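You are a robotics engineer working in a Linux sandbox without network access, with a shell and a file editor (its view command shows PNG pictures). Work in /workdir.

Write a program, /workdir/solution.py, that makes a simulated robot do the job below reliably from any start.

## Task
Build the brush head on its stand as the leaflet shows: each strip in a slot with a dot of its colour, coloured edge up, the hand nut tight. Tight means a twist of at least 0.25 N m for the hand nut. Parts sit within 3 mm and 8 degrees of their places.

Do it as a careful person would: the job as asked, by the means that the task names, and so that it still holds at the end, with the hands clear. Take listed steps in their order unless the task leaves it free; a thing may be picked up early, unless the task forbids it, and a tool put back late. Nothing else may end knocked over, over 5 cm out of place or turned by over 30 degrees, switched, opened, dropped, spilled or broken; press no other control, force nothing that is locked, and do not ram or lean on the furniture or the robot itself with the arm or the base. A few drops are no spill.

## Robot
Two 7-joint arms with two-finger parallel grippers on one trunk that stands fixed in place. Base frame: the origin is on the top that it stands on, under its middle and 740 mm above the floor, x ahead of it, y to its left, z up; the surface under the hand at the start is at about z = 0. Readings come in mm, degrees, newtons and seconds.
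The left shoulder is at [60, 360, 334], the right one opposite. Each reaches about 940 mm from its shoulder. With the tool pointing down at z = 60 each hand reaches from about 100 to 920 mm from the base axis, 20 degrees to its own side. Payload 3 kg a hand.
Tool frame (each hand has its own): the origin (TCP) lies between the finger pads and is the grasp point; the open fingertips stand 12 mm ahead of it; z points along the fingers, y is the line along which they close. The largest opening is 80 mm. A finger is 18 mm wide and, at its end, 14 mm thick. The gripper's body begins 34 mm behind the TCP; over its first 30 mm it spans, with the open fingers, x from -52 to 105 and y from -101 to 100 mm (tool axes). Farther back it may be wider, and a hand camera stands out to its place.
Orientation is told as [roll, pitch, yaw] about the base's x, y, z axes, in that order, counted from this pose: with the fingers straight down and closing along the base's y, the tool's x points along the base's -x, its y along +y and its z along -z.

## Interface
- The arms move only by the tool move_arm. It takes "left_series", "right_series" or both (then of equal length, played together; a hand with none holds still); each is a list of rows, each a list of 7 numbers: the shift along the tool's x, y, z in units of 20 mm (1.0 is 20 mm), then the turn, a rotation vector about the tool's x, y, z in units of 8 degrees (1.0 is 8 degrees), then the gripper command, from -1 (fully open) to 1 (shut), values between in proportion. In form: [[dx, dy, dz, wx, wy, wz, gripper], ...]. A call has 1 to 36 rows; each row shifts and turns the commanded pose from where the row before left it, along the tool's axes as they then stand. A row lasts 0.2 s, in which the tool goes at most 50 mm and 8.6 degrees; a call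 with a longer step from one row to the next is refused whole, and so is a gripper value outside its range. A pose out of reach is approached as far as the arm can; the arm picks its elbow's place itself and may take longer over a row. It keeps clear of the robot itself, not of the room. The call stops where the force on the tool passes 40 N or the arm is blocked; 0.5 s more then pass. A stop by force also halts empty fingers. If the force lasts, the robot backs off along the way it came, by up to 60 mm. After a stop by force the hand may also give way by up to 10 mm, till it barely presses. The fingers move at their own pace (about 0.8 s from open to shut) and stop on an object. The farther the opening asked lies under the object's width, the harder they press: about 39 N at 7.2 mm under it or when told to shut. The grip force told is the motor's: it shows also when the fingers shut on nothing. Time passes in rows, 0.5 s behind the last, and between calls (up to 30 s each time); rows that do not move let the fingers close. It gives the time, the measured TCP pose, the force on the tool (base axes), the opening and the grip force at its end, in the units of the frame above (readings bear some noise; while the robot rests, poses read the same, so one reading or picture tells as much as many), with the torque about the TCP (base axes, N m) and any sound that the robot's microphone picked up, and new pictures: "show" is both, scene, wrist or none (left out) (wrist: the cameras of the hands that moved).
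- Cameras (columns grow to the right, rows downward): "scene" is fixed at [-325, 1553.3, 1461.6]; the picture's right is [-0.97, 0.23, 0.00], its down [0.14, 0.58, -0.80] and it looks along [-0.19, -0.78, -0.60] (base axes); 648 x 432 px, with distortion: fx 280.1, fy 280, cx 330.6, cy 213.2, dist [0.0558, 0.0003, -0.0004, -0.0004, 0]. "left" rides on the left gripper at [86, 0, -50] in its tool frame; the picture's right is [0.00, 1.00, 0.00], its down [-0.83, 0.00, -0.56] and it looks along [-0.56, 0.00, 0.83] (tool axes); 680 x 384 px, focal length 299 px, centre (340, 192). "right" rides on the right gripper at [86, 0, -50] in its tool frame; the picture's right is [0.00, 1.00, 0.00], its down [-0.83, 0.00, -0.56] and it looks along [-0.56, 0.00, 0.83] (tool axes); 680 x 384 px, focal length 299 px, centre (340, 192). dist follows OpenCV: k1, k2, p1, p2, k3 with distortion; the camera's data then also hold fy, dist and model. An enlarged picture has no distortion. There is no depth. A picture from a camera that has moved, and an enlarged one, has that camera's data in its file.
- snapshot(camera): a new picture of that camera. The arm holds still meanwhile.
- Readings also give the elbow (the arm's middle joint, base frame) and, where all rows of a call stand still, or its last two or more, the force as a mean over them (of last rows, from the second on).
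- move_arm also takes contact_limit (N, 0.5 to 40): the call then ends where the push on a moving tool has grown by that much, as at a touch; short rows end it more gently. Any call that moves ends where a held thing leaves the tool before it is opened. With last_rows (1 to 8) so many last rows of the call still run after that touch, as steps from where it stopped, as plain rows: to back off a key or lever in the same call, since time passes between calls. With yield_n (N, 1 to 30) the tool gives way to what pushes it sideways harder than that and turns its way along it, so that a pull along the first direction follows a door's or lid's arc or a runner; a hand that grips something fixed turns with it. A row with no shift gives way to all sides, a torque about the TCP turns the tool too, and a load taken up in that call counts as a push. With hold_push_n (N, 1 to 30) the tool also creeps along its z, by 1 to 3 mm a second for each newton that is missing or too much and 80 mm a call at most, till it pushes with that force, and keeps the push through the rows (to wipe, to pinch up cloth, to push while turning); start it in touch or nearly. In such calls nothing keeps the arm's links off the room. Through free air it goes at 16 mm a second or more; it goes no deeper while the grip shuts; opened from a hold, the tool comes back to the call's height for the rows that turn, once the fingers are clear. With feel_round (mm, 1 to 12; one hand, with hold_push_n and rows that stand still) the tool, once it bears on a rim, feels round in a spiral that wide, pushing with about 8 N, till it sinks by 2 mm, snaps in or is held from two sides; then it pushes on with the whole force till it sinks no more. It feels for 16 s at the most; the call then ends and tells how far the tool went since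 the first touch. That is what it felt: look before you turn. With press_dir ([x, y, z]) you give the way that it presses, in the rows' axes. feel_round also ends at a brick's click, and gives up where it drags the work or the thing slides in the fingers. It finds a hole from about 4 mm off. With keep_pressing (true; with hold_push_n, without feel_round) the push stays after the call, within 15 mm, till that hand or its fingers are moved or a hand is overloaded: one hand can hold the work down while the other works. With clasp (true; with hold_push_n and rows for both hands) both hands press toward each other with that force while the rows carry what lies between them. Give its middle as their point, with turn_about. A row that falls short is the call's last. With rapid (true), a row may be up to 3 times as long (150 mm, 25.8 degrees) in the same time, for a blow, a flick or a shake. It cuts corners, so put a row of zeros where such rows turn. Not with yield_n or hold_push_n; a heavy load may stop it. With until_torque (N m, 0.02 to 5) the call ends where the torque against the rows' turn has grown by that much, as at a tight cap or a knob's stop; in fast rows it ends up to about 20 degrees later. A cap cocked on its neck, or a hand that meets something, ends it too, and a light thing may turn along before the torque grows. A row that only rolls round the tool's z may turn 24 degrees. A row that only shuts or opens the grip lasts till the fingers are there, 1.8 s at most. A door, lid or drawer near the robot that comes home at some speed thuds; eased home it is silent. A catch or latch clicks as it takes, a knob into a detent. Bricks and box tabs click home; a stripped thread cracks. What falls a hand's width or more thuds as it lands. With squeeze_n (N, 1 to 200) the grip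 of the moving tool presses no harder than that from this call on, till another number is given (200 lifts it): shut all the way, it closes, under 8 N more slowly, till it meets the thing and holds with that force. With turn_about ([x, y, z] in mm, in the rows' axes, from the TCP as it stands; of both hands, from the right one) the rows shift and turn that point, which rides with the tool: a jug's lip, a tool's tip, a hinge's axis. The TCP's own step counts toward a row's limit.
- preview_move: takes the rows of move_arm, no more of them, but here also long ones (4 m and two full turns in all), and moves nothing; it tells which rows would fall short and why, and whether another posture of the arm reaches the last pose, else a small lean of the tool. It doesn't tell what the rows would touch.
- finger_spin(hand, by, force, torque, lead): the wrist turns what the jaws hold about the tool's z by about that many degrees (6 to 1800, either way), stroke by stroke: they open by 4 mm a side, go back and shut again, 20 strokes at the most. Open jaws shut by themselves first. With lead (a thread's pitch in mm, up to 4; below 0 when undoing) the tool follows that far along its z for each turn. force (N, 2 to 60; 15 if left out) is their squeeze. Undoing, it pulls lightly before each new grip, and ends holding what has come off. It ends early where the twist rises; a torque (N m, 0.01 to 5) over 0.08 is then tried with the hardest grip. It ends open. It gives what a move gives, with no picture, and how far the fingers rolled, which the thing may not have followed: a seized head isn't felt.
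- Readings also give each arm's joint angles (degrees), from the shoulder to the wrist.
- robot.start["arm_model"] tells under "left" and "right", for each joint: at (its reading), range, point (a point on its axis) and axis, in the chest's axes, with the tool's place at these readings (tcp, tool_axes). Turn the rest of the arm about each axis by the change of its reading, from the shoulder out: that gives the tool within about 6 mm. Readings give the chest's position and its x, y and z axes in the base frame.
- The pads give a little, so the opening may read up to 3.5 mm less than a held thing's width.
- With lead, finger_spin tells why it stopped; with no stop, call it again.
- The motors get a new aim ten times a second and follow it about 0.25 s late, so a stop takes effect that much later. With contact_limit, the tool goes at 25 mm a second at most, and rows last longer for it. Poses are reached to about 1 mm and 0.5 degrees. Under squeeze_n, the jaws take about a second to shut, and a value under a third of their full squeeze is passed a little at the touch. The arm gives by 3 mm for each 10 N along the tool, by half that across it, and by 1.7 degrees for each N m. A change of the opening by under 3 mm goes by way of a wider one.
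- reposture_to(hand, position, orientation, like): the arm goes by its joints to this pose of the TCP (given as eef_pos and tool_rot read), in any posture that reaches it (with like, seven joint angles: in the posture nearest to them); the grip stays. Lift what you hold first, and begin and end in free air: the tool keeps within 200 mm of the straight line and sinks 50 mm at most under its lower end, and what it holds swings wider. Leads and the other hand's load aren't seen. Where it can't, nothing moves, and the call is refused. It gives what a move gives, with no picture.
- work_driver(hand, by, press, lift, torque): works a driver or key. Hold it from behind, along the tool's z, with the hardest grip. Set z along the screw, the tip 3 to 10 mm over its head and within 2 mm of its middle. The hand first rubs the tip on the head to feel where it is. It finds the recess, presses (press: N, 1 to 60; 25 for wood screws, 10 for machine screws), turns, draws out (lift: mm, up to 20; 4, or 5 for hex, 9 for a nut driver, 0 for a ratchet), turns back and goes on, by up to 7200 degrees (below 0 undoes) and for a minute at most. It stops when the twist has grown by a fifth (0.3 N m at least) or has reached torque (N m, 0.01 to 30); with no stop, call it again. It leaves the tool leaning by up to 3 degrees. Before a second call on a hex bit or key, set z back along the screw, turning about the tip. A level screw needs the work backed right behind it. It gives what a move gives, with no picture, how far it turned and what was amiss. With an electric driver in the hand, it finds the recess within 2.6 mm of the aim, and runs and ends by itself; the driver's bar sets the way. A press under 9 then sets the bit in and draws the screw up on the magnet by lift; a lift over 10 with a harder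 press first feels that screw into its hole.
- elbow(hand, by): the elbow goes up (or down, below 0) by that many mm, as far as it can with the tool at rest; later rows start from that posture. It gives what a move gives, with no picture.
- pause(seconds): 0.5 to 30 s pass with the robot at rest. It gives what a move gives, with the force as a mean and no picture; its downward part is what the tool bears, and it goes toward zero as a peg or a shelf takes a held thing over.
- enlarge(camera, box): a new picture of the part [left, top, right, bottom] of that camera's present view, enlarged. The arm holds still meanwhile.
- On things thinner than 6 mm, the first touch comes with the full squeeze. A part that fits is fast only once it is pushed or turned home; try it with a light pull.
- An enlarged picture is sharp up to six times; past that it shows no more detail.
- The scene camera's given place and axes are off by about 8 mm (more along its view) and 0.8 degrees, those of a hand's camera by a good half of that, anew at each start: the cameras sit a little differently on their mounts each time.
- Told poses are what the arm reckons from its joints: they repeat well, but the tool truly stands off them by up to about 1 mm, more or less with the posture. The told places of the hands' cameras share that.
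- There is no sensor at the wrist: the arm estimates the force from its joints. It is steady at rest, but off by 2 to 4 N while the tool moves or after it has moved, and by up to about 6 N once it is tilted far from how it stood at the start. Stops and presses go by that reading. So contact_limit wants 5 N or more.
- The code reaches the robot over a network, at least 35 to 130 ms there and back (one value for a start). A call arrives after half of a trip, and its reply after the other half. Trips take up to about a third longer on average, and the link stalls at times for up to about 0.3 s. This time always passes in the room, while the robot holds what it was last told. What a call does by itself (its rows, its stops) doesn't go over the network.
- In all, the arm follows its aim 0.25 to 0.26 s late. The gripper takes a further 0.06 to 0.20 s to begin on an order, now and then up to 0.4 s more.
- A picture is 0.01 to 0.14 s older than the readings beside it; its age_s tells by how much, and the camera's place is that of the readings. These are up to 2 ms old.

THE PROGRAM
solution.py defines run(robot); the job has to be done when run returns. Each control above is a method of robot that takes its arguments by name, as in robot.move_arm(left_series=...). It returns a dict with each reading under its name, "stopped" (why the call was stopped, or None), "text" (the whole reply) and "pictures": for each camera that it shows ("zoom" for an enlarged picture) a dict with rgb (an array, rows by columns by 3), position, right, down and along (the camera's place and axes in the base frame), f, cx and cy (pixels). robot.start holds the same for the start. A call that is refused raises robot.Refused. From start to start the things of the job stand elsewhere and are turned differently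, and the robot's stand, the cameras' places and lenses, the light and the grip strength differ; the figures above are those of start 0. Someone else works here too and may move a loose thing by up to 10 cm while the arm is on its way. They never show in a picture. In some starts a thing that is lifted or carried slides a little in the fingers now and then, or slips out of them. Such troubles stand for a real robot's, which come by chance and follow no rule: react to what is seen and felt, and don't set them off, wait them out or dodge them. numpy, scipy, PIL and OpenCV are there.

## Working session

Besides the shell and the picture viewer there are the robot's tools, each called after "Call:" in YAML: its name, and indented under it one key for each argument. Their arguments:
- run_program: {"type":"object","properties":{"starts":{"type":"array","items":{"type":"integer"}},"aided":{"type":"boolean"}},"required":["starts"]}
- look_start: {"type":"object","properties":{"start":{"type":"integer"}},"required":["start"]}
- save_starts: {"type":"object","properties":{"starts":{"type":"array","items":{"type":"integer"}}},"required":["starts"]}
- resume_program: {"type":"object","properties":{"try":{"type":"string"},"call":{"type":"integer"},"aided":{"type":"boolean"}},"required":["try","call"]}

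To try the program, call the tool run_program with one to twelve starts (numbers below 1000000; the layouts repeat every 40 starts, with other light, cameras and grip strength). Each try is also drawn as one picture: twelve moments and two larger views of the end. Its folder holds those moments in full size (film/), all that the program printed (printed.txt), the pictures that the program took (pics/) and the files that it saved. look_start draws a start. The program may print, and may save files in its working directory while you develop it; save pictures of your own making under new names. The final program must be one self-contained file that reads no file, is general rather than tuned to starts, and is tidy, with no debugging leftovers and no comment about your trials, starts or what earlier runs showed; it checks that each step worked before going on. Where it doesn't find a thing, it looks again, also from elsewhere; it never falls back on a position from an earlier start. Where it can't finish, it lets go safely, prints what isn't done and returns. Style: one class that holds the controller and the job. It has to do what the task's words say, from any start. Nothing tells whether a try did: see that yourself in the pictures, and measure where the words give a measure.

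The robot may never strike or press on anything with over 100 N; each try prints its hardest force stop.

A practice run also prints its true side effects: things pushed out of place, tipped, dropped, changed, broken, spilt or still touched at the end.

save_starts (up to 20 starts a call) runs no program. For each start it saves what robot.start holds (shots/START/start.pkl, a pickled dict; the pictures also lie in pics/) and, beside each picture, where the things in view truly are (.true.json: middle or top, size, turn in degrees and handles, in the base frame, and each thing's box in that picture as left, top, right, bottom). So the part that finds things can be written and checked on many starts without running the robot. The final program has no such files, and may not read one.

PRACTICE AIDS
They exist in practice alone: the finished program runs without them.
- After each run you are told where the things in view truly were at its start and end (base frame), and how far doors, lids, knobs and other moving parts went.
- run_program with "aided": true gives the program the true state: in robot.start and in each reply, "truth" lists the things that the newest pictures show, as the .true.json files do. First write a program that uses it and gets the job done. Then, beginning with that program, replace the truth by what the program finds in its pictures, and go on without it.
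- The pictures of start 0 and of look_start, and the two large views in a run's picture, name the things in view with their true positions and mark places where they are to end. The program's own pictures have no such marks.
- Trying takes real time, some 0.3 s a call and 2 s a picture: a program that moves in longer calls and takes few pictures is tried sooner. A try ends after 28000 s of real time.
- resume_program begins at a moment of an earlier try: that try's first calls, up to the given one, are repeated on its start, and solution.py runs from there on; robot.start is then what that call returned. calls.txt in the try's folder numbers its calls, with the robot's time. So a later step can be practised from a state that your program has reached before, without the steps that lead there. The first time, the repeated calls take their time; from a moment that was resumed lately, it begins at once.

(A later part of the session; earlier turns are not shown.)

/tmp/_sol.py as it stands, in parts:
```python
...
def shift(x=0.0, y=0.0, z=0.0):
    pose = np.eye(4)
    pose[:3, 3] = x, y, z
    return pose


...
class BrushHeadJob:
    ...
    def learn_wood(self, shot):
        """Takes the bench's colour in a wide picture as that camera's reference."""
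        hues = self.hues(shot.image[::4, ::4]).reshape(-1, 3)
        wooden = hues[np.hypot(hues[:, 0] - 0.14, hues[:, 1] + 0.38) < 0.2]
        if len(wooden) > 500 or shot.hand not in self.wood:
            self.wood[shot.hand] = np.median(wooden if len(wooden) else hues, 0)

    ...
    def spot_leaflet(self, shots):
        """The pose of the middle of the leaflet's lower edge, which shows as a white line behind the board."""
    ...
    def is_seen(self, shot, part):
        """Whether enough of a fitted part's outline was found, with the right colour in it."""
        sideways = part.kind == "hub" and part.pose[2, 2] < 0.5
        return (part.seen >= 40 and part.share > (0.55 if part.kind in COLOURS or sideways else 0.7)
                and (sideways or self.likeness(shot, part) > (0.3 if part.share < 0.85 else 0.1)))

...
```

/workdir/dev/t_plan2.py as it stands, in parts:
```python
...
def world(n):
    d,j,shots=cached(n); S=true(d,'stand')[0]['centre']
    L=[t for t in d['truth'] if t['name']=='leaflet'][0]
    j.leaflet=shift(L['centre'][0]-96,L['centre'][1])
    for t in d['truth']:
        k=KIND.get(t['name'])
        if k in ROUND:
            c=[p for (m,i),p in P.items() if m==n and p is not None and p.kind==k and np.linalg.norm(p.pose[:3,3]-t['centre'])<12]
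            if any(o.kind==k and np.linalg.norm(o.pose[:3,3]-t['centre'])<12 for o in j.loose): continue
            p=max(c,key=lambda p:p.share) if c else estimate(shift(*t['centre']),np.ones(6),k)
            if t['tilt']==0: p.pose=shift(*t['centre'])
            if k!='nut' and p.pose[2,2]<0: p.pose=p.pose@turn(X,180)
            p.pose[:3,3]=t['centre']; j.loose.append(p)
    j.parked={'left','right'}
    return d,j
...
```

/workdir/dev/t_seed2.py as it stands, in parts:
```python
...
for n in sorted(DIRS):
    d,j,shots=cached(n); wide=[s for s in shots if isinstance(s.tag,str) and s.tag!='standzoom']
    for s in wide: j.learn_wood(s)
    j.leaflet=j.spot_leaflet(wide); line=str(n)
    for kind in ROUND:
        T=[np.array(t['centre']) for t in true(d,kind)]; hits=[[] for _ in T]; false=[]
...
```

```bash
cd /workdir/dev; python3 - <<'EOF'
s=open('t_plan2.py').read()
s=s.replace("""    L=[t for t in d['truth'] if t['name']=='leaflet'][0]
    j.leaflet=shift(L['centre'][0]-96,L['centre'][1])
""","""    wide=[s for s in shots if isinstance(s.tag,str) and s.tag!='standzoom']
    for s in wide: j.learn_wood(s)
    j.leaflet=j.spot_leaflet(wide)
""")
open('t_plan2.py','w').write(s)
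EOF
(timeout 550 python3 t_plan2.py 2 4 5 12 14 16 18 > /tmp/p1.txt 2>&1 &) ; timeout 550 python3 t_plan2.py 23 26 27 28 35 39 > /tmp/p2.txt 2>&1; sleep 15; cat /tmp/p1.txt /tmp/p2.txt | grep -E "==|NONE|False|Error|c[2-9][0-9]"
```

```text
== 2 [365.    44.94  11.58] leaflet [150.92  47.82 -11.58] ['left', 'right']
hub [-133.  318.   19.] t13 NONE 0.3s False shift r c5 lean14 yaw148 3.1s
ring [126. -94.   3.] t90 NONE 0.0s False shift r c31 lean21 yaw-5 7.6s
== 4 [365.58  95.    11.49] leaflet [137.18 113.54 -11.49] ['left', 'right']
== 5 [365.28  44.87  11.54] leaflet [148.47   6.13 -11.54] ['left', 'right']
hub [-122.  304.   22.] t21 NONE 0.2s False shift r c9 lean21 yaw129 2.0s
== 12 [365.78  95.49  11.74] leaflet [126.42 -55.16 -11.74] ['left', 'right']
red [ 85. 160.  25.] l c27 lean11 yaw-90 1.0s | l c6 lean0 yaw-180
blue [  85. -161.   25.] r c22 lean18 yaw-89 0.8s | r c1 lean15 yaw133
== 14 [365.21  94.68  11.54] leaflet [149.84  12.06 -11.54] ['left', 'right']
== 16 [365.29  94.43  11.55] leaflet [150.42  30.09 -11.55] ['left', 'right']
ring [-125. -298.    3.] t35 NONE 0.2s False shift l c7 lean5 yaw-90 1.9s
== 18 [365.32  44.35  11.62] leaflet [140.16  43.08 -11.62] ['left', 'right']
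hub [-92. 322.  19.] t13 NONE 0.3s False shift r c4 lean2 yaw90 1.7s
ring [-202.  229.   -4.] t0 NONE 0.0s False shift l c35 lean45 yaw-90 2.6s
== 23 [365.59 394.16  11.75] leaflet [140.04  18.   -11.75] []
hub [-173.  279.   21.] t18 NONE 0.0s False shift NONE 1.5s
ring [-173.  -95.   -4.] t0 NONE 0.1s False shift NONE 2.2s
flange [ 21. 272.   4.] t0 NONE 0.1s False shift NONE 1.0s
ring [-87. 162.   8.] t0 NONE 0.1s False shift NONE 5.5s
flange [-202.   67.   -8.] t0 NONE 0.0s False shift NONE 1.4s
washer [-116.   46.   10.] t0 NONE 0.0s False shift NONE 3.2s
nut [-196.  149.   -4.] t0 NONE 0.0s False shift NONE 1.4s
red [ 84. 161.  25.] NONE 1.3s | 
blue [  84. -159.   25.] NONE 1.6s | 
== 26 [365.04  95.03  11.58] leaflet [150.21  11.97 -11.58] ['left', 'right']
ring [-171.  186.    2.] t25 NONE 0.1s False shift r c17 lean8 yaw169 3.5s
nut [113.  62.   3.] t41 NONE 0.0s False shift r c11 lean12 yaw-11 3.4s
== 27 [365.44 144.48  11.54] leaflet [149.81   6.52 -11.54] ['left', 'right']
ring [114.  -7.   4.] t36 NONE 0.1s False shift r c11 lean13 yaw10 2.4s
nut [-190.  132.   -4.] t0 NONE 0.0s False shift r c20 lean15 yaw180 1.4s
== 28 [364.96 144.67  11.5 ] leaflet [136.27  19.86 -11.5 ] ['left', 'right']
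ring [-190.  112.   -3.] t0 NONE 0.1s False shift r c21 lean15 yaw180 1.8s
blue [  86. -160.   25.] l c29 lean11 yaw-90 1.1s | l c12 lean0 yaw135
== 35 [364.48  95.17  11.59] leaflet [129.25  29.2  -11.59] ['left', 'right']
ring [-193.  245.   -4.] t0 NONE 0.0s False shift NONE 0.9s
washer [-114.   45.   10.] t0 r c1 lean0 yaw180 0.2s False shift r c1 lean0 yaw180 1.4s
red [ 86. 160.  25.] l c23 lean11 yaw-90 0.7s | l c6 lean0 yaw180
blue [  86. -161.   25.] r c20 lean18 yaw-90 0.6s | r c1 lean15 yaw132
== 39 [365.05 494.61  11.58] leaflet [128.57 -34.98 -11.58] ['left']
flange [-214.  -21.   -8.] t0 NONE 0.0s False shift l c23 lean45 yaw60 1.6s
washer [-115.   45.   10.] t0 NONE 0.1s False shift l c15 lean30 yaw90 2.1s
ring [ -56. -288.    8.] t0 NONE 0.1s False shift NONE 3.4s
red [ 86. 160.  25.] NONE 1.4s | 
blue [  86. -161.   25.] l c33 lean11 yaw-90 0.9s | l c13 lean0 yaw135
```

Call:
run_program:
  starts: [0,5,14,16]
  aided: true

```text
start 0: the program ran to its end; ended at 511 s after 449 calls; force stops 0; side effects: none; picture: runs/016_start0/film.png
truly, at the start (base frame, mm): slotted hub middle [428.0, 354.0, 37.0], turned 92.0 degrees; end flange middle [203.0, 379.0, 13.0], turned 176.0 degrees; spacer ring middle [438.0, -2.0, 20.0], turned -108.0 degrees; red brush strip middle [318.0, 255.0, 37.0], turned -90.0 degrees; blue brush strip middle [318.0, -65.0, 37.0], turned -90.0 degrees; red brush strip middle [362.0, 255.0, 37.0], turned -90.0 degrees; blue brush strip middle [362.0, -65.0, 37.0], turned -90.0 degrees; red brush strip middle [406.0, 255.0, 37.0], turned -90.0 degrees; blue brush strip middle [406.0, -65.0, 37.0], turned -90.0 degrees; red brush strip middle [450.0, 255.0, 37.0], turned -90.0 degrees; blue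 brush strip middle [450.0, -65.0, 37.0], turned -90.0 degrees; hand nut middle [342.0, -186.0, 20.0], turned 133.0 degrees; leaflet middle [596.0, 138.0, 133.0], turned -92.0 degrees; cup hinge middle [470.0, -245.0, 31.0], turned -90.0 degrees; dressing stand middle [365.0, 95.0, 85.0], turned -90.0 degrees; cup hinge middle [470.0, -325.0, 31.0], turned -90.0 degrees
truly, at the end (base frame, mm): slotted hub middle [365.0, 96.0, 91.0], turned 0.0 degrees; end flange middle [164.0, 439.0, 4.0], turned 160.0 degrees; spacer ring middle [259.0, 215.0, 20.0], turned 37.0 degrees; end flange middle [365.0, 94.0, 62.0], turned -172.0 degrees; red brush strip middle [411.0, 95.0, 90.0], turned 0.0 degrees; blue brush strip middle [318.0, -65.0, 37.0], turned -90.0 degrees; red brush strip middle [379.0, 228.0, 32.0], turned -90.0 degrees; blue brush strip middle [362.0, -65.0, 37.0], turned -90.0 degrees; red brush strip middle [409.0, 255.0, 37.0], turned -90.0 degrees; blue brush strip middle [406.0, -65.0, 37.0], turned -90.0 degrees; red brush strip middle [366.0, 49.0, 90.0], turned -90.0 degrees; blue brush strip middle [450.0, -65.0, 37.0], turned -90.0 degrees; thick washer middle [250.0, 140.0, 22.0], turned -90.0 degrees; hand nut middle [342.0, -186.0, 20.0], turned 133.0 degrees
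solution.py:836: RuntimeWarning: invalid value encountered in sqrt
  return self.ring_mean(tint, 0, 22) ** 0.5
Stopped: could not mount the red strip. Not done: red strip, red strip, blue strip, blue strip, blue strip, blue strip, end flange, spacer ring, washer, hand nut
t=511 calls=449 shots=73 cpu=40

start 5: the program ran to its end; ended at 635 s after 530 calls; force stops 0; side effects: none; picture: runs/016_start5/film.png
truly, at the start (base frame, mm): slotted hub middle [243.0, 349.0, 34.0], turned 75.0 degrees; spacer ring middle [344.0, 332.0, 20.0], turned -160.0 degrees; end flange middle [455.0, 296.0, 16.0], turned 155.0 degrees; spacer ring middle [192.0, -30.0, 8.0], turned -141.0 degrees; end flange middle [98.0, -5.0, 4.0], turned -167.0 degrees; red brush strip middle [318.0, 205.0, 37.0], turned -90.0 degrees; blue brush strip middle [318.0, -115.0, 37.0], turned -90.0 degrees; red brush strip middle [362.0, 205.0, 37.0], turned -90.0 degrees; blue brush strip middle [362.0, -115.0, 37.0], turned -90.0 degrees; red brush strip middle [406.0, 205.0, 37.0], turned -90.0 degrees; blue brush strip middle [406.0, -115.0, 37.0], turned -90.0 degrees; red brush strip middle [450.0, 205.0, 37.0], turned -90.0 degrees; blue brush strip middle [450.0, -115.0, 37.0], turned -90.0 degrees; thick washer middle [250.0, 90.0, 22.0], turned -90.0 degrees; hand nut middle [163.0, 117.0, 8.0], turned 52.0 degrees; leaflet middle [610.0, 45.0, 133.0], turned -90.0 degrees
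truly, at the end (base frame, mm): slotted hub middle [365.0, 45.0, 91.0], turned 0.0 degrees; spacer ring middle [344.0, 332.0, 20.0], turned -160.0 degrees; end flange middle [365.0, 45.0, 62.0], turned 93.0 degrees; spacer ring middle [364.0, 45.0, 50.0], turned 126.0 degrees; end flange middle [98.0, -5.0, 4.0], turned -167.0 degrees; red brush strip middle [365.0, 91.0, 90.0], turned 90.0 degrees; blue brush strip middle [398.0, 13.0, 90.0], turned -45.0 degrees; red brush strip middle [411.0, 45.0, 90.0], turned 0.0 degrees; blue brush strip middle [398.0, 77.0, 90.0], turned 45.0 degrees; red brush strip middle [365.0, -2.0, 90.0], turned -90.0 degrees; blue brush strip middle [332.0, 77.0, 90.0], turned 135.0 degrees; red brush strip middle [319.0, 45.0, 90.0], turned -180.0 degrees; blue brush strip middle [450.0, -115.0, 37.0], turned -90.0 degrees; thick washer middle [250.0, 90.0, 22.0], turned -90.0 degrees; hand nut middle [163.0, 117.0, 8.0], turned 52.0 degrees
Stopped: the blue strip is not seated. Not done: blue strip, blue strip, end flange, spacer ring, washer, hand nut
t=635 calls=530 shots=105 cpu=24

start 14: the program ran to its end; ended at 311 s after 248 calls; force stops 0; side effects: none; picture: runs/016_start14/film.png
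truly, at the start (base frame, mm): slotted hub middle [448.0, 398.0, 34.0], turned 171.0 degrees; spacer ring middle [227.0, 64.0, 20.0], turned -97.0 degrees; end flange middle [229.0, 286.0, 16.0], turned -112.0 degrees; spacer ring middle [211.0, -8.0, 20.0], turned 111.0 degrees; end flange middle [254.0, -84.0, 16.0], turned -109.0 degrees; red brush strip middle [318.0, 255.0, 37.0], turned -90.0 degrees; blue brush strip middle [318.0, -65.0, 37.0], turned -90.0 degrees; red brush strip middle [362.0, 255.0, 37.0], turned -90.0 degrees; blue brush strip middle [362.0, -65.0, 37.0], turned -90.0 degrees; red brush strip middle [406.0, 255.0, 37.0], turned -90.0 degrees; blue brush strip middle [406.0, -65.0, 37.0], turned -90.0 degrees; red brush strip middle [450.0, 255.0, 37.0], turned -90.0 degrees; blue brush strip middle [450.0, -65.0, 37.0], turned -90.0 degrees; thick washer middle [250.0, 140.0, 22.0], turned -90.0 degrees; hand nut middle [194.0, 195.0, 10.0], turned 138.0 degrees; leaflet middle [610.0, 98.0, 133.0], turned -89.0 degrees
truly, at the end (base frame, mm): slotted hub middle [365.0, 95.0, 91.0], turned -90.0 degrees; spacer ring middle [227.0, 64.0, 20.0], turned -97.0 degrees; end flange middle [229.0, 286.0, 16.0], turned -112.0 degrees; spacer ring middle [365.0, 95.0, 50.0], turned -126.0 degrees; end flange middle [364.0, 95.0, 62.0], turned 127.0 degrees; red brush strip middle [365.0, 141.0, 90.0], turned 90.0 degrees; blue brush strip middle [318.0, -65.0, 37.0], turned -90.0 degrees; red brush strip middle [319.0, 94.0, 90.0], turned 180.0 degrees; blue brush strip middle [362.0, -65.0, 37.0], turned -90.0 degrees; red brush strip middle [406.0, 255.0, 37.0], turned -90.0 degrees; blue brush strip middle [406.0, -65.0, 37.0],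 turned -90.0 degrees; red brush strip middle [450.0, 255.0, 37.0], turned -90.0 degrees; blue brush strip middle [450.0, -65.0, 37.0], turned -90.0 degrees; thick washer middle [250.0, 140.0, 22.0], turned -90.0 degrees; hand nut middle [194.0, 195.0, 10.0], turned 138.0 degrees
Stopped: the red strip is not seated. Not done: red strip, red strip, red strip, blue strip, blue strip, blue strip, blue strip, end flange, spacer ring, washer, hand nut
t=311 calls=248 shots=59 cpu=15

start 16: the program ran to its end; ended at 529 s after 613 calls; force stops 0; side effects: none; picture: runs/016_start16/film.png
truly, at the start (base frame, mm): slotted hub middle [163.0, 109.0, 25.0], turned 59.0 degrees; spacer ring middle [438.0, 332.0, 20.0], turned 145.0 degrees; end flange middle [237.0, 372.0, 16.0], turned -17.0 degrees; spacer ring middle [240.0, -204.0, 15.0], turned -114.0 degrees; end flange middle [203.0, -47.0, 14.0], turned 0.0 degrees; red brush strip middle [318.0, 255.0, 37.0], turned -90.0 degrees; blue brush strip middle [318.0, -65.0, 37.0], turned -90.0 degrees; red brush strip middle [362.0, 255.0, 37.0], turned -90.0 degrees; blue brush strip middle [362.0, -65.0, 37.0], turned -90.0 degrees; red brush strip middle [406.0, 255.0, 37.0], turned -90.0 degrees; blue brush strip middle [406.0, -65.0, 37.0], turned -90.0 degrees; red brush strip middle [450.0, 255.0, 37.0], turned -90.0 degrees; blue brush strip middle [450.0, -65.0, 37.0], turned -90.0 degrees; thick washer middle [250.0, 140.0, 22.0], turned -90.0 degrees; hand nut middle [211.0, 204.0, 20.0], turned 38.0 degrees; leaflet middle [611.0, 119.0, 133.0], turned -88.0 degrees
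truly, at the end (base frame, mm): slotted hub middle [163.0, 109.0, 25.0], turned 59.0 degrees; spacer ring middle [366.0, 95.0, 50.0], turned -2.0 degrees; end flange middle [237.0, 372.0, 16.0], turned -17.0 degrees; spacer ring middle [259.0, -148.0, 20.0], turned 101.0 degrees; end flange middle [203.0, -47.0, 14.0], turned 0.0 degrees; red brush strip middle [318.0, 255.0, 37.0], turned -90.0 degrees; blue brush strip middle [318.0, -65.0, 37.0], turned -90.0 degrees; red brush strip middle [362.0, 255.0, 37.0], turned -90.0 degrees; blue brush strip middle [362.0, -65.0, 37.0], turned -90.0 degrees; red brush strip middle [406.0, 255.0, 37.0], turned -90.0 degrees; blue brush strip middle [406.0, -65.0, 37.0], turned -90.0 degrees; red brush strip middle [450.0, 255.0, 37.0], turned -90.0 degrees; blue brush strip middle [450.0, -65.0, 37.0], turned -90.0 degrees; thick washer middle [250.0, 140.0, 22.0], turned -90.0 degrees; hand nut middle [211.0, 204.0, 20.0], turned 38.0 degrees
Stopped: could not mount the end flange. Not done: end flange, hub, red strip, red strip, red strip, red strip, blue strip, blue strip, blue strip, blue strip, end flange, spacer ring, washer, hand nut
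t=529 calls=613 shots=32 cpu=33
```

```bash
cd /workdir; ls runs/016_start0 | head -20; ls runs/016_start0 | wc -l; grep -v " fit " runs/016_start0/log.txt | cut -c1-210 | sed -n 20,175p
```

```text
calls.txt
film
film.png
fits.pkl
log.txt
pics
printed.txt
s001.pkl
s002.pkl
s003.pkl
s004.pkl
s005.pkl
s006.pkl
s007.pkl
s008.pkl
s009.pkl
s010.pkl
s011.pkl
s012.pkl
s013.pkl
82
  16.1   16     = enter <way left c5 [311.2 181.3 222.4] lean1 yaw-35> -> True  (0.0s)
  16.9   17    = go_look (left) [342. 160.  12.] 290 25 0 -> left  (0.1s)
  18.7   19      = swing left [ 52.  -13.7   0.8 151.1 -24.9  59.5 -41.6] [322.5 108.6 218.5] -> True  (0.0s)
  18.7   19     = enter <way left c1 [322.5 108.6 218.5] lean26 yaw-110> -> True  (0.0s)
  19.4   20    = go_look (left) [342. 160.  12.] 290 0 -75 -> left  (0.1s)
  22.2   22      = swing left [ 18.7 -13.6  -0.7 151.   24.9  59.5  41.7] [384.6 194.7 218.5] -> True  (0.0s)
  22.2   22     = enter <way left c1 [384.6 194.7 218.5] lean26 yaw40> -> True  (0.0s)
  22.9   23    = go_look (left) [342. 160.  12.] 290 0 75 -> left  (0.0s)
  28.8   25      = swing left [  33.7  -13.    -0.   150.8    0.9   46.5 -172.3] [392.5 136.6 218.4] -> True  (0.0s)
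  28.8   25     = enter <way left c6 [392.5 136.6 218.4] lean4 yaw155> -> True  (0.0s)
  29.6   26    = go_look (left) [342. 160.  12.] 290 15 -170 -> left  (0.1s)
  34.4   28      = swing left [ 51.9  -8.3   0.  129.    0.   84.9   0.1] [305.5  46.4 308.5] -> True  (0.0s)
  34.4   28     = enter <way left c0 [305.5  46.4 308.5] lean26 yaw-52> -> True  (0.0s)
  35.2   29    = go_look (left) [272.  90.  12.] 380 0 0 -> left  (0.0s)
  37.6   31      = swing left [  0. -30.   0.  80.   0.  80.   0.] -> True  (0.0s)
  39.9   32      = swing right [ 48.3  -8.2  -0.  125.8  -0.   88.1  -0. ] [329.2 -58.5 329. ] -> True  (0.0s)
  39.9   32     = enter <way right c4 [329.2 -58.5 329. ] lean26 yaw48> -> True  (0.0s)
  40.6   33    = go_look (right) [ 292. -100.   12.] 400 0 0 -> right  (0.1s)
  42.5   35      = swing right [ 53.4  -9.2  -0.  146.7   0.   43.1  -0. ] [320.1  -9.7 223.2] -> True  (0.0s)
  42.5   35     = enter <way right c0 [320.1  -9.7 223.2] lean1 yaw53> -> True  (0.0s)
  43.3   36    = go_look (right) [342.  20.  12.] 290 25 0 -> right  (0.0s)
  45.4   38      = swing right [ 72.4   5.9  -5.6 128.2 -25.2  61.2 -46.5] [307.4  63.8 219. ] -> True  (0.0s)
  45.4   38     = enter <way right c1 [307.4  63.8 219. ] lean26 yaw128> -> True  (0.0s)
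  46.1   39    = go_look (right) [342.  20.  12.] 290 0 75 -> right  (0.0s)
  49.1   41      = swing right [ 34.5   5.9   5.6 128.2  25.2  61.2  46.4] [393.8  -0.7 219. ] -> True  (0.0s)
  49.1   41     = enter <way right c1 [393.8  -0.7 219. ] lean26 yaw-22> -> True  (0.0s)
  49.9   42    = go_look (right) [342.  20.  12.] 290 0 -75 -> right  (0.0s)
  55.7   44      = swing right [  53.6   -7.4    0.   147.9   -3.9   29.  -166.5] [341.7  19.9 226.4] -> True  (0.0s)
  55.7   44     = enter <way right c0 [341.7  19.9 226.4] lean11 yaw-137> -> True  (0.0s)
  56.5   45    = go_look (right) [342.  20.  12.] 290 15 170 -> right  (0.0s)
  61.2   47      = swing right [64.8 18.4 -0.  94.5 -0.  92.7 -0. ] [295.9 140.4 309. ] -> True  (0.0s)
  61.2   47     = enter <way right c0 [295.9 140.4 309. ] lean26 yaw65> -> True  (0.0s)
  62.0   48    = go_look (right) [272.  90.  12.] 380 0 0 -> right  (0.0s)
  62.0   49   < calibrate -> None  (2.7s)
  62.0   49   = spot_leaflet [14: <shot 1>] -> [500.9 150.3   0. ]  (0.2s)
  62.0   49   = plan_mount left ring [ 0.  0. 15.] -> [4: <way left c9 [365.3  95.1 127.2] lean0 yaw-120>]  (0.1s)
  62.0   49   = plan_mount right ring [ 0.  0. 15.] -> [4: <way right c9 [365.3  95.1 127.2] lean0 yaw60>]  (0.1s)
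  62.0   49   > examine washer [250.2 139.9  22. ]
  65.5   50      = swing right [69.2 29.2 -0.  90.1 -0.  86.4 -0. ] [270.2 192.  229. ] -> True  (0.0s)
  65.5   50     = enter <way right c0 [270.2 192.  229. ] lean26 yaw69> -> True  (0.0s)
  66.2   51    = go_look (left,right) [250.2 139.9  22. ] 290 -> right  (0.1s)
  66.2   52    = is_seen <shot 15> <washer [250.2 140.   22. ] t0 y0 s1.00/64> -> True  (0.0s)
  66.2   52   < examine -> <washer [250.2 140.   22. ] t0 y0 s1.00/64>  (0.2s)
  66.2   52   > examine hub [430. 360.  56.]
  70.1   53      = swing right [  0. -30.   0.  80.   0.  80.   0.] -> True  (0.0s)
  72.2   54      = swing left [  0.   -0.7   0.  127.5   0.   78.9   0. ] [485.  359.6 262.5] -> True  (0.0s)
  72.2   54     = enter <way left c4 [485.  359.6 262.5] lean26 yaw0> -> True  (0.0s)
  73.0   55    = go_look (left,right) [430. 360.  56.] 290 -> left  (0.1s)
  73.0   56    = is_seen <shot 16> <hub [428.1 354.2  37.3] t0 y2 s1.00/216> -> True  (0.0s)
  73.0   56   < examine -> <hub [428.1 354.2  37.3] t0 y2 s1.00/216>  (0.4s)
  73.0   56   > examine flange [ 148. -102.   14.]
  76.3   57      = swing left [  0. -30.   0.  80.   0.  80.   0.] -> True  (0.0s)
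  79.1   58      = swing right [ 71.2 -12.8  -0.  148.1  -0.   70.4  -0. ] [166.1 -49.2 221. ] -> True  (0.0s)
  79.1   58     = enter <way right c4 [166.1 -49.2 221. ] lean26 yaw71> -> True  (0.0s)
  79.8   59    = go_look (left,right) [ 148. -102.   14.] 290 -> right  (0.1s)
  79.8   60    = is_seen <shot 17> <flange [ 143.7 -107.     4. ] t0 y1 s1.00/64> -> True  (0.0s)
  79.8   60   < examine -> <flange [ 143.7 -107.     4. ] t0 y1 s1.00/64>  (0.2s)
  79.8   60   > examine flange [204. 380.  14.]
  82.9   61      = swing right [  0. -30.   0.  80.   0.  80.   0.] -> True  (0.0s)
  85.7   62      = swing left [ -7.9 -12.1  -0.  153.1   0.   79.6   0. ] [309.6 394.3 199.3] -> True  (0.0s)
  85.7   62     = enter <way left c10 [309.6 394.3 199.3] lean41 yaw8> -> True  (0.0s)
  86.5   63    = go_look (left,right) [204. 380.  14.] 290 -> left  (0.1s)
  86.5   64    = is_seen <shot 18> <flange [203.3 378.8  14.9] t20 y129 s1.00/83> -> True  (0.0s)
  86.5   64   < examine -> <flange [203.3 378.8  14.9] t20 y129 s1.00/83>  (0.2s)
  86.5   64   > examine nut [ 344. -194.   14.]
  91.8   67      = swing left [62.9 50.3  0.  55.8  0.  99.6  0. ] [ 368.7 -243.1  220.5] -> True  (0.0s)
  91.8   67     = enter <way left c0 [ 368.7 -243.1  220.5] lean26 yaw-63> -> True  (0.0s)
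  92.5   68    = go_look (left,right) [ 344. -194.   14.] 290 -> left  (0.1s)
  92.5   69    = is_seen <shot 19> <nut [ 343.2 -185.4   20.2] t0 y-115 s0.98/64> -> True  (0.0s)
  92.5   69   < examine -> <nut [ 343.2 -185.4   20.2] t0 y-115 s0.98/64>  (0.4s)
  92.5   69   > examine ring [180. 200.  14.]
  97.4   70      = swing left [ 53.2 -26.6  -0.  160.8   0.   71.5   0.1] [212.6 155.8 220.5] -> True  (0.0s)
  97.4   70     = enter <way left c0 [212.6 155.8 220.5] lean26 yaw-53> -> True  (0.0s)
  98.2   71    = go_look (left,right) [180. 200.  14.] 290 -> left  (0.1s)
  98.2   72    = is_seen <shot 20> <ring [181.2 200.8   8. ] t0 y-115 s0.96/64> -> True  (0.0s)
  98.2   72   < examine -> <ring [181.2 200.8   8. ] t0 y-115 s0.96/64>  (0.3s)
  98.2   72   > examine ring [442. -10.  14.]
 101.1   73      = swing left [44.1 28.9  0.  91.9  0.  84.9  0. ] [481.2 -48.6 220.5] -> True  (0.0s)
 101.1   73     = enter <way left c0 [481.2 -48.6 220.5] lean26 yaw-44> -> True  (0.0s)
 101.9   74    = go_look (left,right) [442. -10.  14.] 290 -> left  (0.1s)
 101.9   75    = is_seen <shot 21> <ring [438.4  -1.3  20.1] t0 y2 s0.98/64> -> True  (0.0s)
 101.9   75   < examine -> <ring [438.4  -1.3  20.1] t0 y2 s0.98/64>  (0.3s)
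 101.9   75  < survey -> None  (9.7s)
 101.9   75  > clear_the_way
 101.9   75    = plan_fetch <flange [ 143.7 -107.     4. ] t0 y1 s1.00/64> -> [6: <way left c0 [ 143.7 -107.    13.6] lean0 yaw-149>]  (0.2s)
 101.9   75   = stays_in_reach <flange [ 143.7 -107.     4. ] t0 y1 s1.00/64> -> True  (0.2s)
 101.9   75    = plan_fetch <ring [181.2 200.8   8. ] t0 y-115 s0.96/64> -> [6: <way right c0 [181.2 200.8  15. ] lean0 yaw-10>]  (0.2s)
 101.9   75   = stays_in_reach <ring [181.2 200.8   8. ] t0 y-115 s0.96/64> -> True  (0.2s)
 101.9   75    = plan_fetch <washer [250.2 140.   22. ] t0 y0 s1.00/64> -> [5: <way right c14 [250.2 140.   30. ] lean0 yaw0>]  (0.2s)
 101.9   75   = stays_in_reach <washer [250.2 140.   22. ] t0 y0 s1.00/64> -> True  (0.2s)
 101.9   75    = plan_fetch <nut [ 343.2 -185.4   20.2] t0 y-115 s0.98/64> -> [6: <way left c0 [ 343.2 -185.4   28.2] lean0 yaw110>]  (0.1s)
 101.9   75   = stays_in_reach <nut [ 343.2 -185.4   20.2] t0 y-115 s0.98/64> -> True  (0.1s)
 101.9   75  < clear_the_way -> None  (0.7s)
 101.9   75  > do_step ring
 101.9   75    = plan_fetch <ring [181.2 200.8   8. ] t0 y-115 s0.96/64> -> [6: <way right c0 [181.2 200.8  15. ] lean0 yaw-10>]  (0.2s)
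 101.9   75   = stays_in_reach <ring [181.2 200.8   8. ] t0 y-115 s0.96/64> -> True  (0.2s)
 101.9   75    = plan_fetch <ring [438.4  -1.3  20.1] t0 y2 s0.98/64> -> ()  (0.1s)
 101.9   75   = stays_in_reach <ring [438.4  -1.3  20.1] t0 y2 s0.98/64> -> False  (0.1s)
 101.9   75   = plan_fetch <ring [438.4  -1.3  20.1] t0 y2 s0.98/64> -> ()  (0.0s)
 101.9   75   > shift_part <ring [438.4  -1.3  20.1] t0 y2 s0.98/64>
 101.9   75     = plan_set_down right <ring [438.4  -1.3  20.1] t0 y2 s0.98/64> [-1.9  0.  10.1] -> [4: <way right c3 [257.4 305.3  30.7] lean15 yaw150>]  (0.2s)
 101.9   75     = plan_set_down right <ring [438.4  -1.3  20.1] t0 y2 s0.98/64> [-1.9  0.  10.1] -> [4: <way right c3 [257.4 305.3  30.7] lean15 yaw150>]  (0.2s)
 101.9   75     = plan_set_down right <ring [438.4  -1.3  20.1] t0 y2 s0.98/64> [-2.7  0.  13. ] -> [4: <way right c3 [257.4 305.3  33.7] lean15 yaw150>]  (0.2s)
 101.9   75     = plan_set_down right <ring [438.4  -1.3  20.1] t0 y2 s0.98/64> [-2.7  0.  13. ] -> [4: <way right c3 [257.4 305.3  33.7] lean15 yaw150>]  (0.2s)
 101.9   75    = plan_shift <ring [438.4  -1.3  20.1] t0 y2 s0.98/64> -> [4: <way right c16 [437.9  -0.7  30.4] lean15 yaw122>]  (1.6s)
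 107.8   76     = swing left [  0. -30.   0.  80.   0.  80.   0.] -> True  (0.0s)
 110.1   77     = swing right [ 55.3   7.5  -6.1 127.1 -17.5  51.2 -61.4] [427.5  15.7 215. ] -> True  (0.0s)
 110.1   78    = enter <way right c16 [437.9  -0.7  30.4] lean15 yaw122> -> True  (0.0s)
 110.1   78    > pick <ring [438.4  -1.3  20.1] t0 y2 s0.98/64> <way right c16 [437.9  -0.7  30.4] lean15 yaw122>
 113.4   81     > look_again right <ring [438.4  -1.3  20.1] t0 y2 s0.98/64>
 113.4   82      = is_seen <shot 22> <ring [438.3  -1.6  20.3] t0 y3 s0.98/83> -> True  (0.0s)
 113.4   82     < look_again -> True  (0.1s)
 117.0   84     = move right [437.9  -1.   30.6] 4 -> True ([437.9, -1.4, 29.7], [-0.3, 0.3, 0.4]) (0.0s)
 121.5   89    < pick -> True  (0.1s)
 121.5   89    > look_in_hand
 121.5   90    < look_in_hand -> True [   1.7   -0.3   -8.9   15.4   -9.2 -118.4] (0.0s)
 121.5   90    > set_down
 121.5   90     = plan_set_down right <ring [438.3  -1.6  20.3] t0 y3 s0.98/64> [-1.7 -0.3  8.9] -> [4: <way right c3 [257.4 304.6  29.6] lean15 yaw180>]  (0.2s)
 121.5   91       REFUSED reposture_to it found no way there; nothing moved
 123.6   93       REFUSED reposture_to it found no way there; nothing moved
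 125.6   95       REFUSED reposture_to it found no way there; nothing moved
 126.8   97       REFUSED reposture_to it found no way there; nothing moved
 126.8   97      = swing right [ 84.3  30.7  -9.4  94.6 -12.4  52.2 -96.3] [257.4 304.6 215. ] -> False  (0.1s)
 126.8   97     = enter <way right c3 [257.4 304.6  29.6] lean15 yaw180> -> False  (0.1s)
 130.2   98      = swing right [  74.5   13.1   -3.3  124.9   -4.7   27.5 -164.8] [258.1 214.2 215. ] -> True  (0.0s)
 130.2   99     = enter <way right c4 [258.1 214.2  29.6] lean15 yaw-120> -> True  (0.0s)
 134.4  101     = move right [258.1 214.2  39.6] 10 -> True ([258.3, 214.2, 39.5], [-0.8, 0.6, -0.6]) (0.0s)
 135.7  102     = move right [258.1 214.2  29.6] 2.50 -> True ([258.4, 214.2, 29.8], [0.4, -0.9, 0.5]) (0.0s)
 139.4  105     > examine ring [258.5 214.9  23.2]
 139.4  106      = is_seen <shot 24> <ring [258.5 214.4  20.1] t0 y5 s0.97/73> -> True  (0.0s)
 139.4  106     < examine -> <ring [258.5 214.4  20.1] t0 y5 s0.97/73>  (0.2s)
 139.4  106    < set_down -> None  (0.5s)
 139.4  106   < shift_part -> None  (2.3s)
 139.4  106    = plan_fetch <ring [181.2 200.8   8. ] t0 y-115 s0.96/64> -> [6: <way right c0 [181.2 200.8  15. ] lean0 yaw170>]  (0.2s)
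 139.4  106   = stays_in_reach <ring [181.2 200.8   8. ] t0 y-115 s0.96/64> -> True  (0.2s)
 139.4  106    = plan_fetch <ring [258.5 214.4  20.1] t0 y5 s0.97/73> -> [6: <way right c0 [258.5 214.4  27.1] lean0 yaw5>]  (0.2s)
 139.4  106   = stays_in_reach <ring [258.5 214.4  20.1] t0 y5 s0.97/73> -> True  (0.2s)
 139.4  106   = plan_fetch <ring [181.2 200.8   8. ] t0 y-115 s0.96/64> -> [6: <way right c0 [181.2 200.8  15. ] lean0 yaw170>]  (0.2s)
 142.6  107    = swing right [ 77.8  12.6  -0.  120.6  -0.   46.8 -92.3] [181.2 200.8 215. ] -> True  (0.0s)
 142.6  108   = enter <way right c0 [181.2 200.8  15. ] lean0 yaw170> -> True  (0.0s)
 142.6  108   > pick <ring [181.2 200.8   8. ] t0 y-115 s0.96/64> <way right c0 [181.2 200.8  15. ] lean0 yaw170>
 145.7  111    > look_again right <ring [181.2 200.8   8. ] t0 y-115 s0.96/64>
 145.7  112     = is_seen <shot 25> <ring [181.  201.1   8.4] t0 y-116 s0.99/88> -> True  (0.0s)
 145.7  112    < look_again -> True  (0.1s)
 149.3  114    = move right [181.  201.1  15.4] 4 -> True ([181.3, 201.6, 15.3], [0.9, 0.4, 0.6]) (0.0s)
 154.3  119   < pick -> True  (0.1s)
 154.3  119   > mount_held
 154.3  119    > look_in_hand
 154.3  120    < look_in_hand -> True [ 0.2 -0.3 -6.6  0.3  0.6 73.5] (0.0s)
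 154.3  120    = plan_mount right ring [-0.2 -0.3  6.6] -> [4: <way right c9 [365.7  95.1 127.2] lean1 yaw-133>]  (0.1s)
 157.0  121     = swing right [  56.5    2.3    0.3  131.9   -0.    46.5 -169.8] [340.9  69.7 229.7] -> True  (0.0s)
 157.0  122    = enter <way right c9 [365.7  95.1 127.2] lean1 yaw-133> -> True  (0.0s)
 157.8  123    > look_at_stand right
 157.8  125    < look_at_stand -> True  (0.1s)
 157.8  125    > look_in_hand
 157.8  126    < look_in_hand -> True [ 0.  -0.5 -6.8  0.6  0.4 76.2] (0.0s)
```

```bash
cd /workdir; cat > dev/lg.sh <<'EOF'
#!/bin/bash
# lg.sh run t0 t1 [extra exclude regex]
awk -v a=${2:-0} -v b=${3:-99999} '$1>=a && $1<=b || $1!~/^[0-9]/' /workdir/runs/$1/log.txt | grep -vE "= swing .*True|= enter .*True|stays_in_reach|= is_seen.*True|= go_look|> look_in_hand|> look_at_|> look_again|> is_seated|plan_set_down${4:+|$4}" | sed -E 's/ +\([0-9.]+s\)$//; s/  +/ /g; s/\[ /[/g; s/\. /  /g; s/  +/ /g' | cut -c1-${W:-190}
EOF
chmod +x dev/lg.sh; dev/lg.sh 016_start0 330 460 "plan_fetch" | head -90
```

```text
 332.0 265 fit [52] <red [451.1 257.3 39.4] t2 y-90 s0.99/68> d [-2.1 0.3 2.7 0.1 1.7 0.1] err [1.1 2.3 2.4] t0
 332.0 265 < look_again -> True
 335.4 267 = move left [450.6 255.2 63.9] 4 -> True ([450.6, 255.0, 63.6], [-0.3, 0.4, -0.1])
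 339.8 272 < pick -> True
 339.8 272 > mount_held
 339.8 273 fit [53] <red [450.7 254.5 188.8] t1 y-90 s0.89/24> d [2.9 -0.3 -2.4 -1.6 -2.5 -0.2] err [0.7 -0.5 0.8] t1
 339.8 273 < look_in_hand -> False [-1.7 0 -24.3 0 0 0.1]
 339.8 273 > set_down
 346.4 277 = move left [259.4 -146.5 71.3] 10 -> True ([259.5, -146.6, 71.1], [0.7, 2.5, -0.7])
 346.4 278 ! move_arm stopped in row 4 (left hand): the force on the tool changed by as much as was asked; the commanded pose now lies on the row's line, as far along as the tool got [] [260
 347.7 278 = move left [259.4 -146.5 61.3] 2.50 -> False ([260.1, -146.6, 69.5], [-1.0, 2.1, 0.1])
 351.1 281 > examine red [259.3 -145.2 46.3]
 351.1 282 fit [54] <red [262.4 -148.7 32.9] t3 y120 s0.81/52> d [-1.7 -0 -3 -1.1 2.8 -0.2] err [3.4 -1.7 -4.1] t0
 351.1 282 fit [54] <red [263.1 -146.6 34.6] t5 y-60 s0.85/64> d [0.9 1.8 -0.7 5.1 -0.8 3.9] err [4.1 0.4 -2.4] t0
 351.1 282 fit [54] <red [252.9 -169.8 50.8] t64 y-6 s0.40/51> d [1.4 -4.2 0.7 -5.8 -1.3 -11.4] err [-6.1 -22.8 13.8] t0
 351.1 282 fit [54] <red [278.4 -139 11.9] t99 y-61 s0.44/51> d [-0.7 -0.4 -1.8 9.4 3.5 0.3] err [19.4 8 -25.1] t0
 351.1 282 fit [54] <red [258.2 -180.8 22.3] t89 y120 s0.48/53> d [-2.3 -5.5 -0.5 -1 -0.2 -2.6] err [-0.8 -33.8 -14.7] t0
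 351.1 282 < examine -> <red [263.1 -146.6 34.6] t5 y-60 s0.85/64>
 351.1 282 < set_down -> None
 351.1 282 < mount_held -> False
 351.1 282 = plan_mount left red [1.5 0 22 ] -> (<way left c5 [365 46.6 113.2] lean0 yaw-90>,<way left c5 [316.7 95 113.2] lean0 yaw180>,<way left c14 [365.1 143.2 113.3] lean0 yaw90>)
 351.1 282 = plan_mount right red [1.5 0 22 ] -> (<way right c5 [316.7 95 113.1] lean0 yaw180>,<way right c5 [365.1 143.2 113.2] lean0 yaw90>,<way right c14 [365 46.6 113.2] lean0 yaw-90>)
 352.5 284 > pick <red [263.1 -146.6 34.6] t5 y-60 s0.85/64> <way left c6 [262 -148.5 56.6] lean5 yaw-60>
 355.4 288 fit [55] <red [261.5 -147.4 35.8] t1 y-60 s0.90/68> d [-0.1 -1.7 1.3 -4.9 0.4 -0.2] err [2.5 -0.4 -1.2] t0
 355.4 288 < look_again -> True
 358.8 290 = move left [262 -148.5 57.8] 4 -> True ([261.7, -148.4, 58.0], [-2.5, 0.8, 0.3])
 363.1 295 < pick -> True
 363.1 295 > mount_held
 363.1 296 fit [56] <red [261.6 -147.5 193.9] t0 y-60 s0.92/44> d [-0 0.1 0.5 -0.7 0.4 0.2] err [1.6 -0.5 -0.1] t0
 363.1 296 < look_in_hand -> True [-1.3 0.1 -21.8 -0.7 0.4 -0 ]
 363.1 296 = plan_mount left red [1.3 0.1 21.8] -> (<way left c5 [364.6 47 113 ] lean1 yaw-90>,<way left c6 [317.1 95.4 112.9] lean1 yaw180>,<way left c15 [365.5 142.8 113 ] lean1 yaw90>)
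 366.1 300 fit [57] <hub [366 95.1 91 ] t0 y-90 s0.96/208> d [-0.2 1 -0.7 -0.1 -0.1 0.1] err [1 0.1 -0 ] t0
 366.1 300 < look_at_hub -> True
 366.1 301 fit [58] <red [365 78.8 210.1] t1 y-90 s1.00/43> d [0.2 0.5 0.6 0.2 -0.9 0.1] err [1 -1.2 0.1] t0
 366.1 301 < look_in_hand -> True [-1.1 0.6 -21.2 -0.6 -0.4 0.1]
 366.1 301 > lower_onto [366.1 48.3 90.5] [0 0]
 371.1 304 = move left [365.2 47.1 152.7] 1.60 -> True ([365.9, 47.1, 152.2], [0.4, 1.4, 1.2])
 374.0 305 = move left [365.2 47.1 111.7] 3.50 -> True ([366.0, 46.8, 111.9], [-0.5, 1.3, 1.5])
 374.0 305 < lower_onto -> True
 374.0 305 > leave_on_stand <way left c5 [364.6 47 113 ] lean1 yaw-90> [366.1 48.3 90.5]
 379.0 310 fit [59] <red [366.5 47.8 88.8] t1 y-90 s0.98/42> d [0.5 0.5 -1.7 -0.5 0.8 -0.1] err [0.5 -1.2 -1.2] t1
 379.0 310 < is_seated -> True
 379.0 310 < leave_on_stand -> True
 379.0 310 < mount_held -> True
 379.0 310 < do_step -> None
 379.0 310 > do_step red
 379.0 310 > search red 1 [366.8 48 90.7]
 381.9 313 > examine red [380 220 30.]
 384.4 316 fit [61] <red [380.5 227.7 31.9] t73 y91 s0.82/67> d [1.1 15.6 0.7 -16.5 1.9 7.5] err [1.5 -0.3 -1.1] t73
 384.4 316 fit [61] <red [380.2 228 33 ] t74 y-89 s0.96/73> d [-0 -16.9 1 16.1 2.1 8.6] err [1.2 -0 0 ] t73
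 384.4 316 fit [61] <red [380.2 227.8 32.9] t105 y-89 s0.99/46> d [0.1 16.8 -1 15.6 -2.2 -7 ] err [1.2 -0.2 -0.1] t73
 384.4 316 fit [61] <red [380.2 227.8 33.2] t106 y-89 s0.97/46> d [0.8 -10.1 4 -4.2 -3.4 -6.7] err [1.2 -0.2 0.2] t73
 384.4 316 fit [61] <red [380.3 228.2 37.7] t72 y90 s0.68/72> d [-0.4 -5.9 -2.3 1.6 0.7 4.7] err [1.3 0.2 4.7] t73
 384.4 316 < examine -> <red [380.2 228 33 ] t74 y-89 s0.96/73>
 384.4 316 < search -> True
 384.4 316 > shift_part <red [380.2 228 33 ] t74 y-89 s0.96/73>
 384.4 316 = plan_shift <red [380.2 228 33 ] t74 y-89 s0.96/73> -> [6: <way left c13 [403.5 225.6 41.6] lean30 yaw6>]
 387.3 318 > pick <red [380.2 228 33 ] t74 y-89 s0.96/73> <way left c13 [403.5 225.6 41.6] lean30 yaw6>
 391.0 322 fit [62] <red [380.1 228 32.4] t74 y-89 s0.92/73> d [0.1 0.5 -0.3 0.1 -0.2 -1.8] err [1.1 -0 -0.6] t73
 391.0 322 < look_again -> True
 392.3 324 ! move_arm stopped in row 3 (left hand): the force on the tool changed by as much as was asked; the commanded pose now lies on the row's line, as far along as the tool got [] [418
 393.5 324 = move left [403.4 225.8 41.1] 4 -> False ([418.9, 221.8, 69.3], [1.1, 1.0, 1.3])
 394.6 325 < pick -> False
 394.6 325 < shift_part -> None
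 394.6 325 > shift_part <red [380.1 228 32.4] t74 y-89 s0.96/73>
 394.6 325 = plan_shift <red [380.1 228 32.4] t74 y-89 s0.96/73> -> [6: <way left c13 [403.4 225.8 41.1] lean30 yaw5>]
 398.8 329 > pick <red [380.1 228 32.4] t74 y-89 s0.96/73> <way left c13 [403.4 225.8 41.1] lean30 yaw5>
 401.6 333 fit [63] <red [380.1 228.3 32.4] t74 y-89 s0.98/77> d [-0.3 0.1 -0.1 -0.1 -0.7 -0.3] err [1.1 0.3 -0.6] t73
 401.6 333 < look_again -> True
 402.9 335 ! move_arm stopped in row 3 (left hand): the force on the tool changed by as much as was asked; the commanded pose now lies on the row's line, as far along as the tool got [] [419
 404.1 335 = move left [403.4 226.4 41.1] 4 -> False ([419.5, 222.8, 69.7], [0.1, 1.5, 2.4])
 405.2 336 < pick -> False
 405.2 336 < shift_part -> None
 405.2 336 > shift_part <red [380.1 228.3 32.4] t74 y-89 s0.96/73>
 405.2 336 = plan_shift <red [380.1 228.3 32.4] t74 y-89 s0.96/73> -> [6: <way left c13 [403.4 226.4 41.1] lean30 yaw5>]
 409.0 340 > pick <red [380.1 228.3 32.4] t74 y-89 s0.96/73> <way left c13 [403.4 226.4 41.1] lean30 yaw5>
 411.9 344 fit [64] <red [379.9 228.2 32.4] t74 y-88 s0.97/77> d [0 -0.1 -0.1 0.2 -0.5 -0.5] err [0.9 0.2 -0.6] t73
 411.9 344 < look_again -> True
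 413.1 346 ! move_arm stopped in row 3 (left hand): the force on the tool changed by as much as was asked; the commanded pose now lies on the row's line, as far along as the tool got [] [419
 414.3 346 = move left [403.2 226.6 41.2] 4 -> False ([419.4, 223.6, 70.1], [1.0, 1.4, 1.9])
 415.4 347 < pick -> False
 415.4 347 < shift_part -> None
 415.4 347 > shift_part <red [379.9 228.2 32.4] t74 y-88 s0.96/73>
 415.4 347 = plan_shift <red [379.9 228.2 32.4] t74 y-88 s0.96/73> -> [6: <way left c13 [403.2 226.6 41.2] lean29 yaw5>]
 419.1 351 > pick <red [379.9 228.2 32.4] t74 y-88 s0.96/73> <way left c13 [403.2 226.6 41.2] lean29 yaw5>
 422.1 355 fit [65] <red [380 228.4 32.2] t74 y-88 s0.94/77> d [-0.1 0.3 -0 0.3 0.2 0.3] err [1 0.4 -0.8] t73
 422.1 355 < look_again -> True
 423.3 357 ! move_arm stopped in row 3 (left hand): the force on the tool changed by as much as was asked; the commanded pose now lies on the row's line, as far along as the tool got [] [419
 424.5 357 = move left [403.3 226.6 41.1] 4 -> False ([419.3, 223.8, 69.6], [0.4, 1.1, 1.7])
 425.7 358 < pick -> False
```

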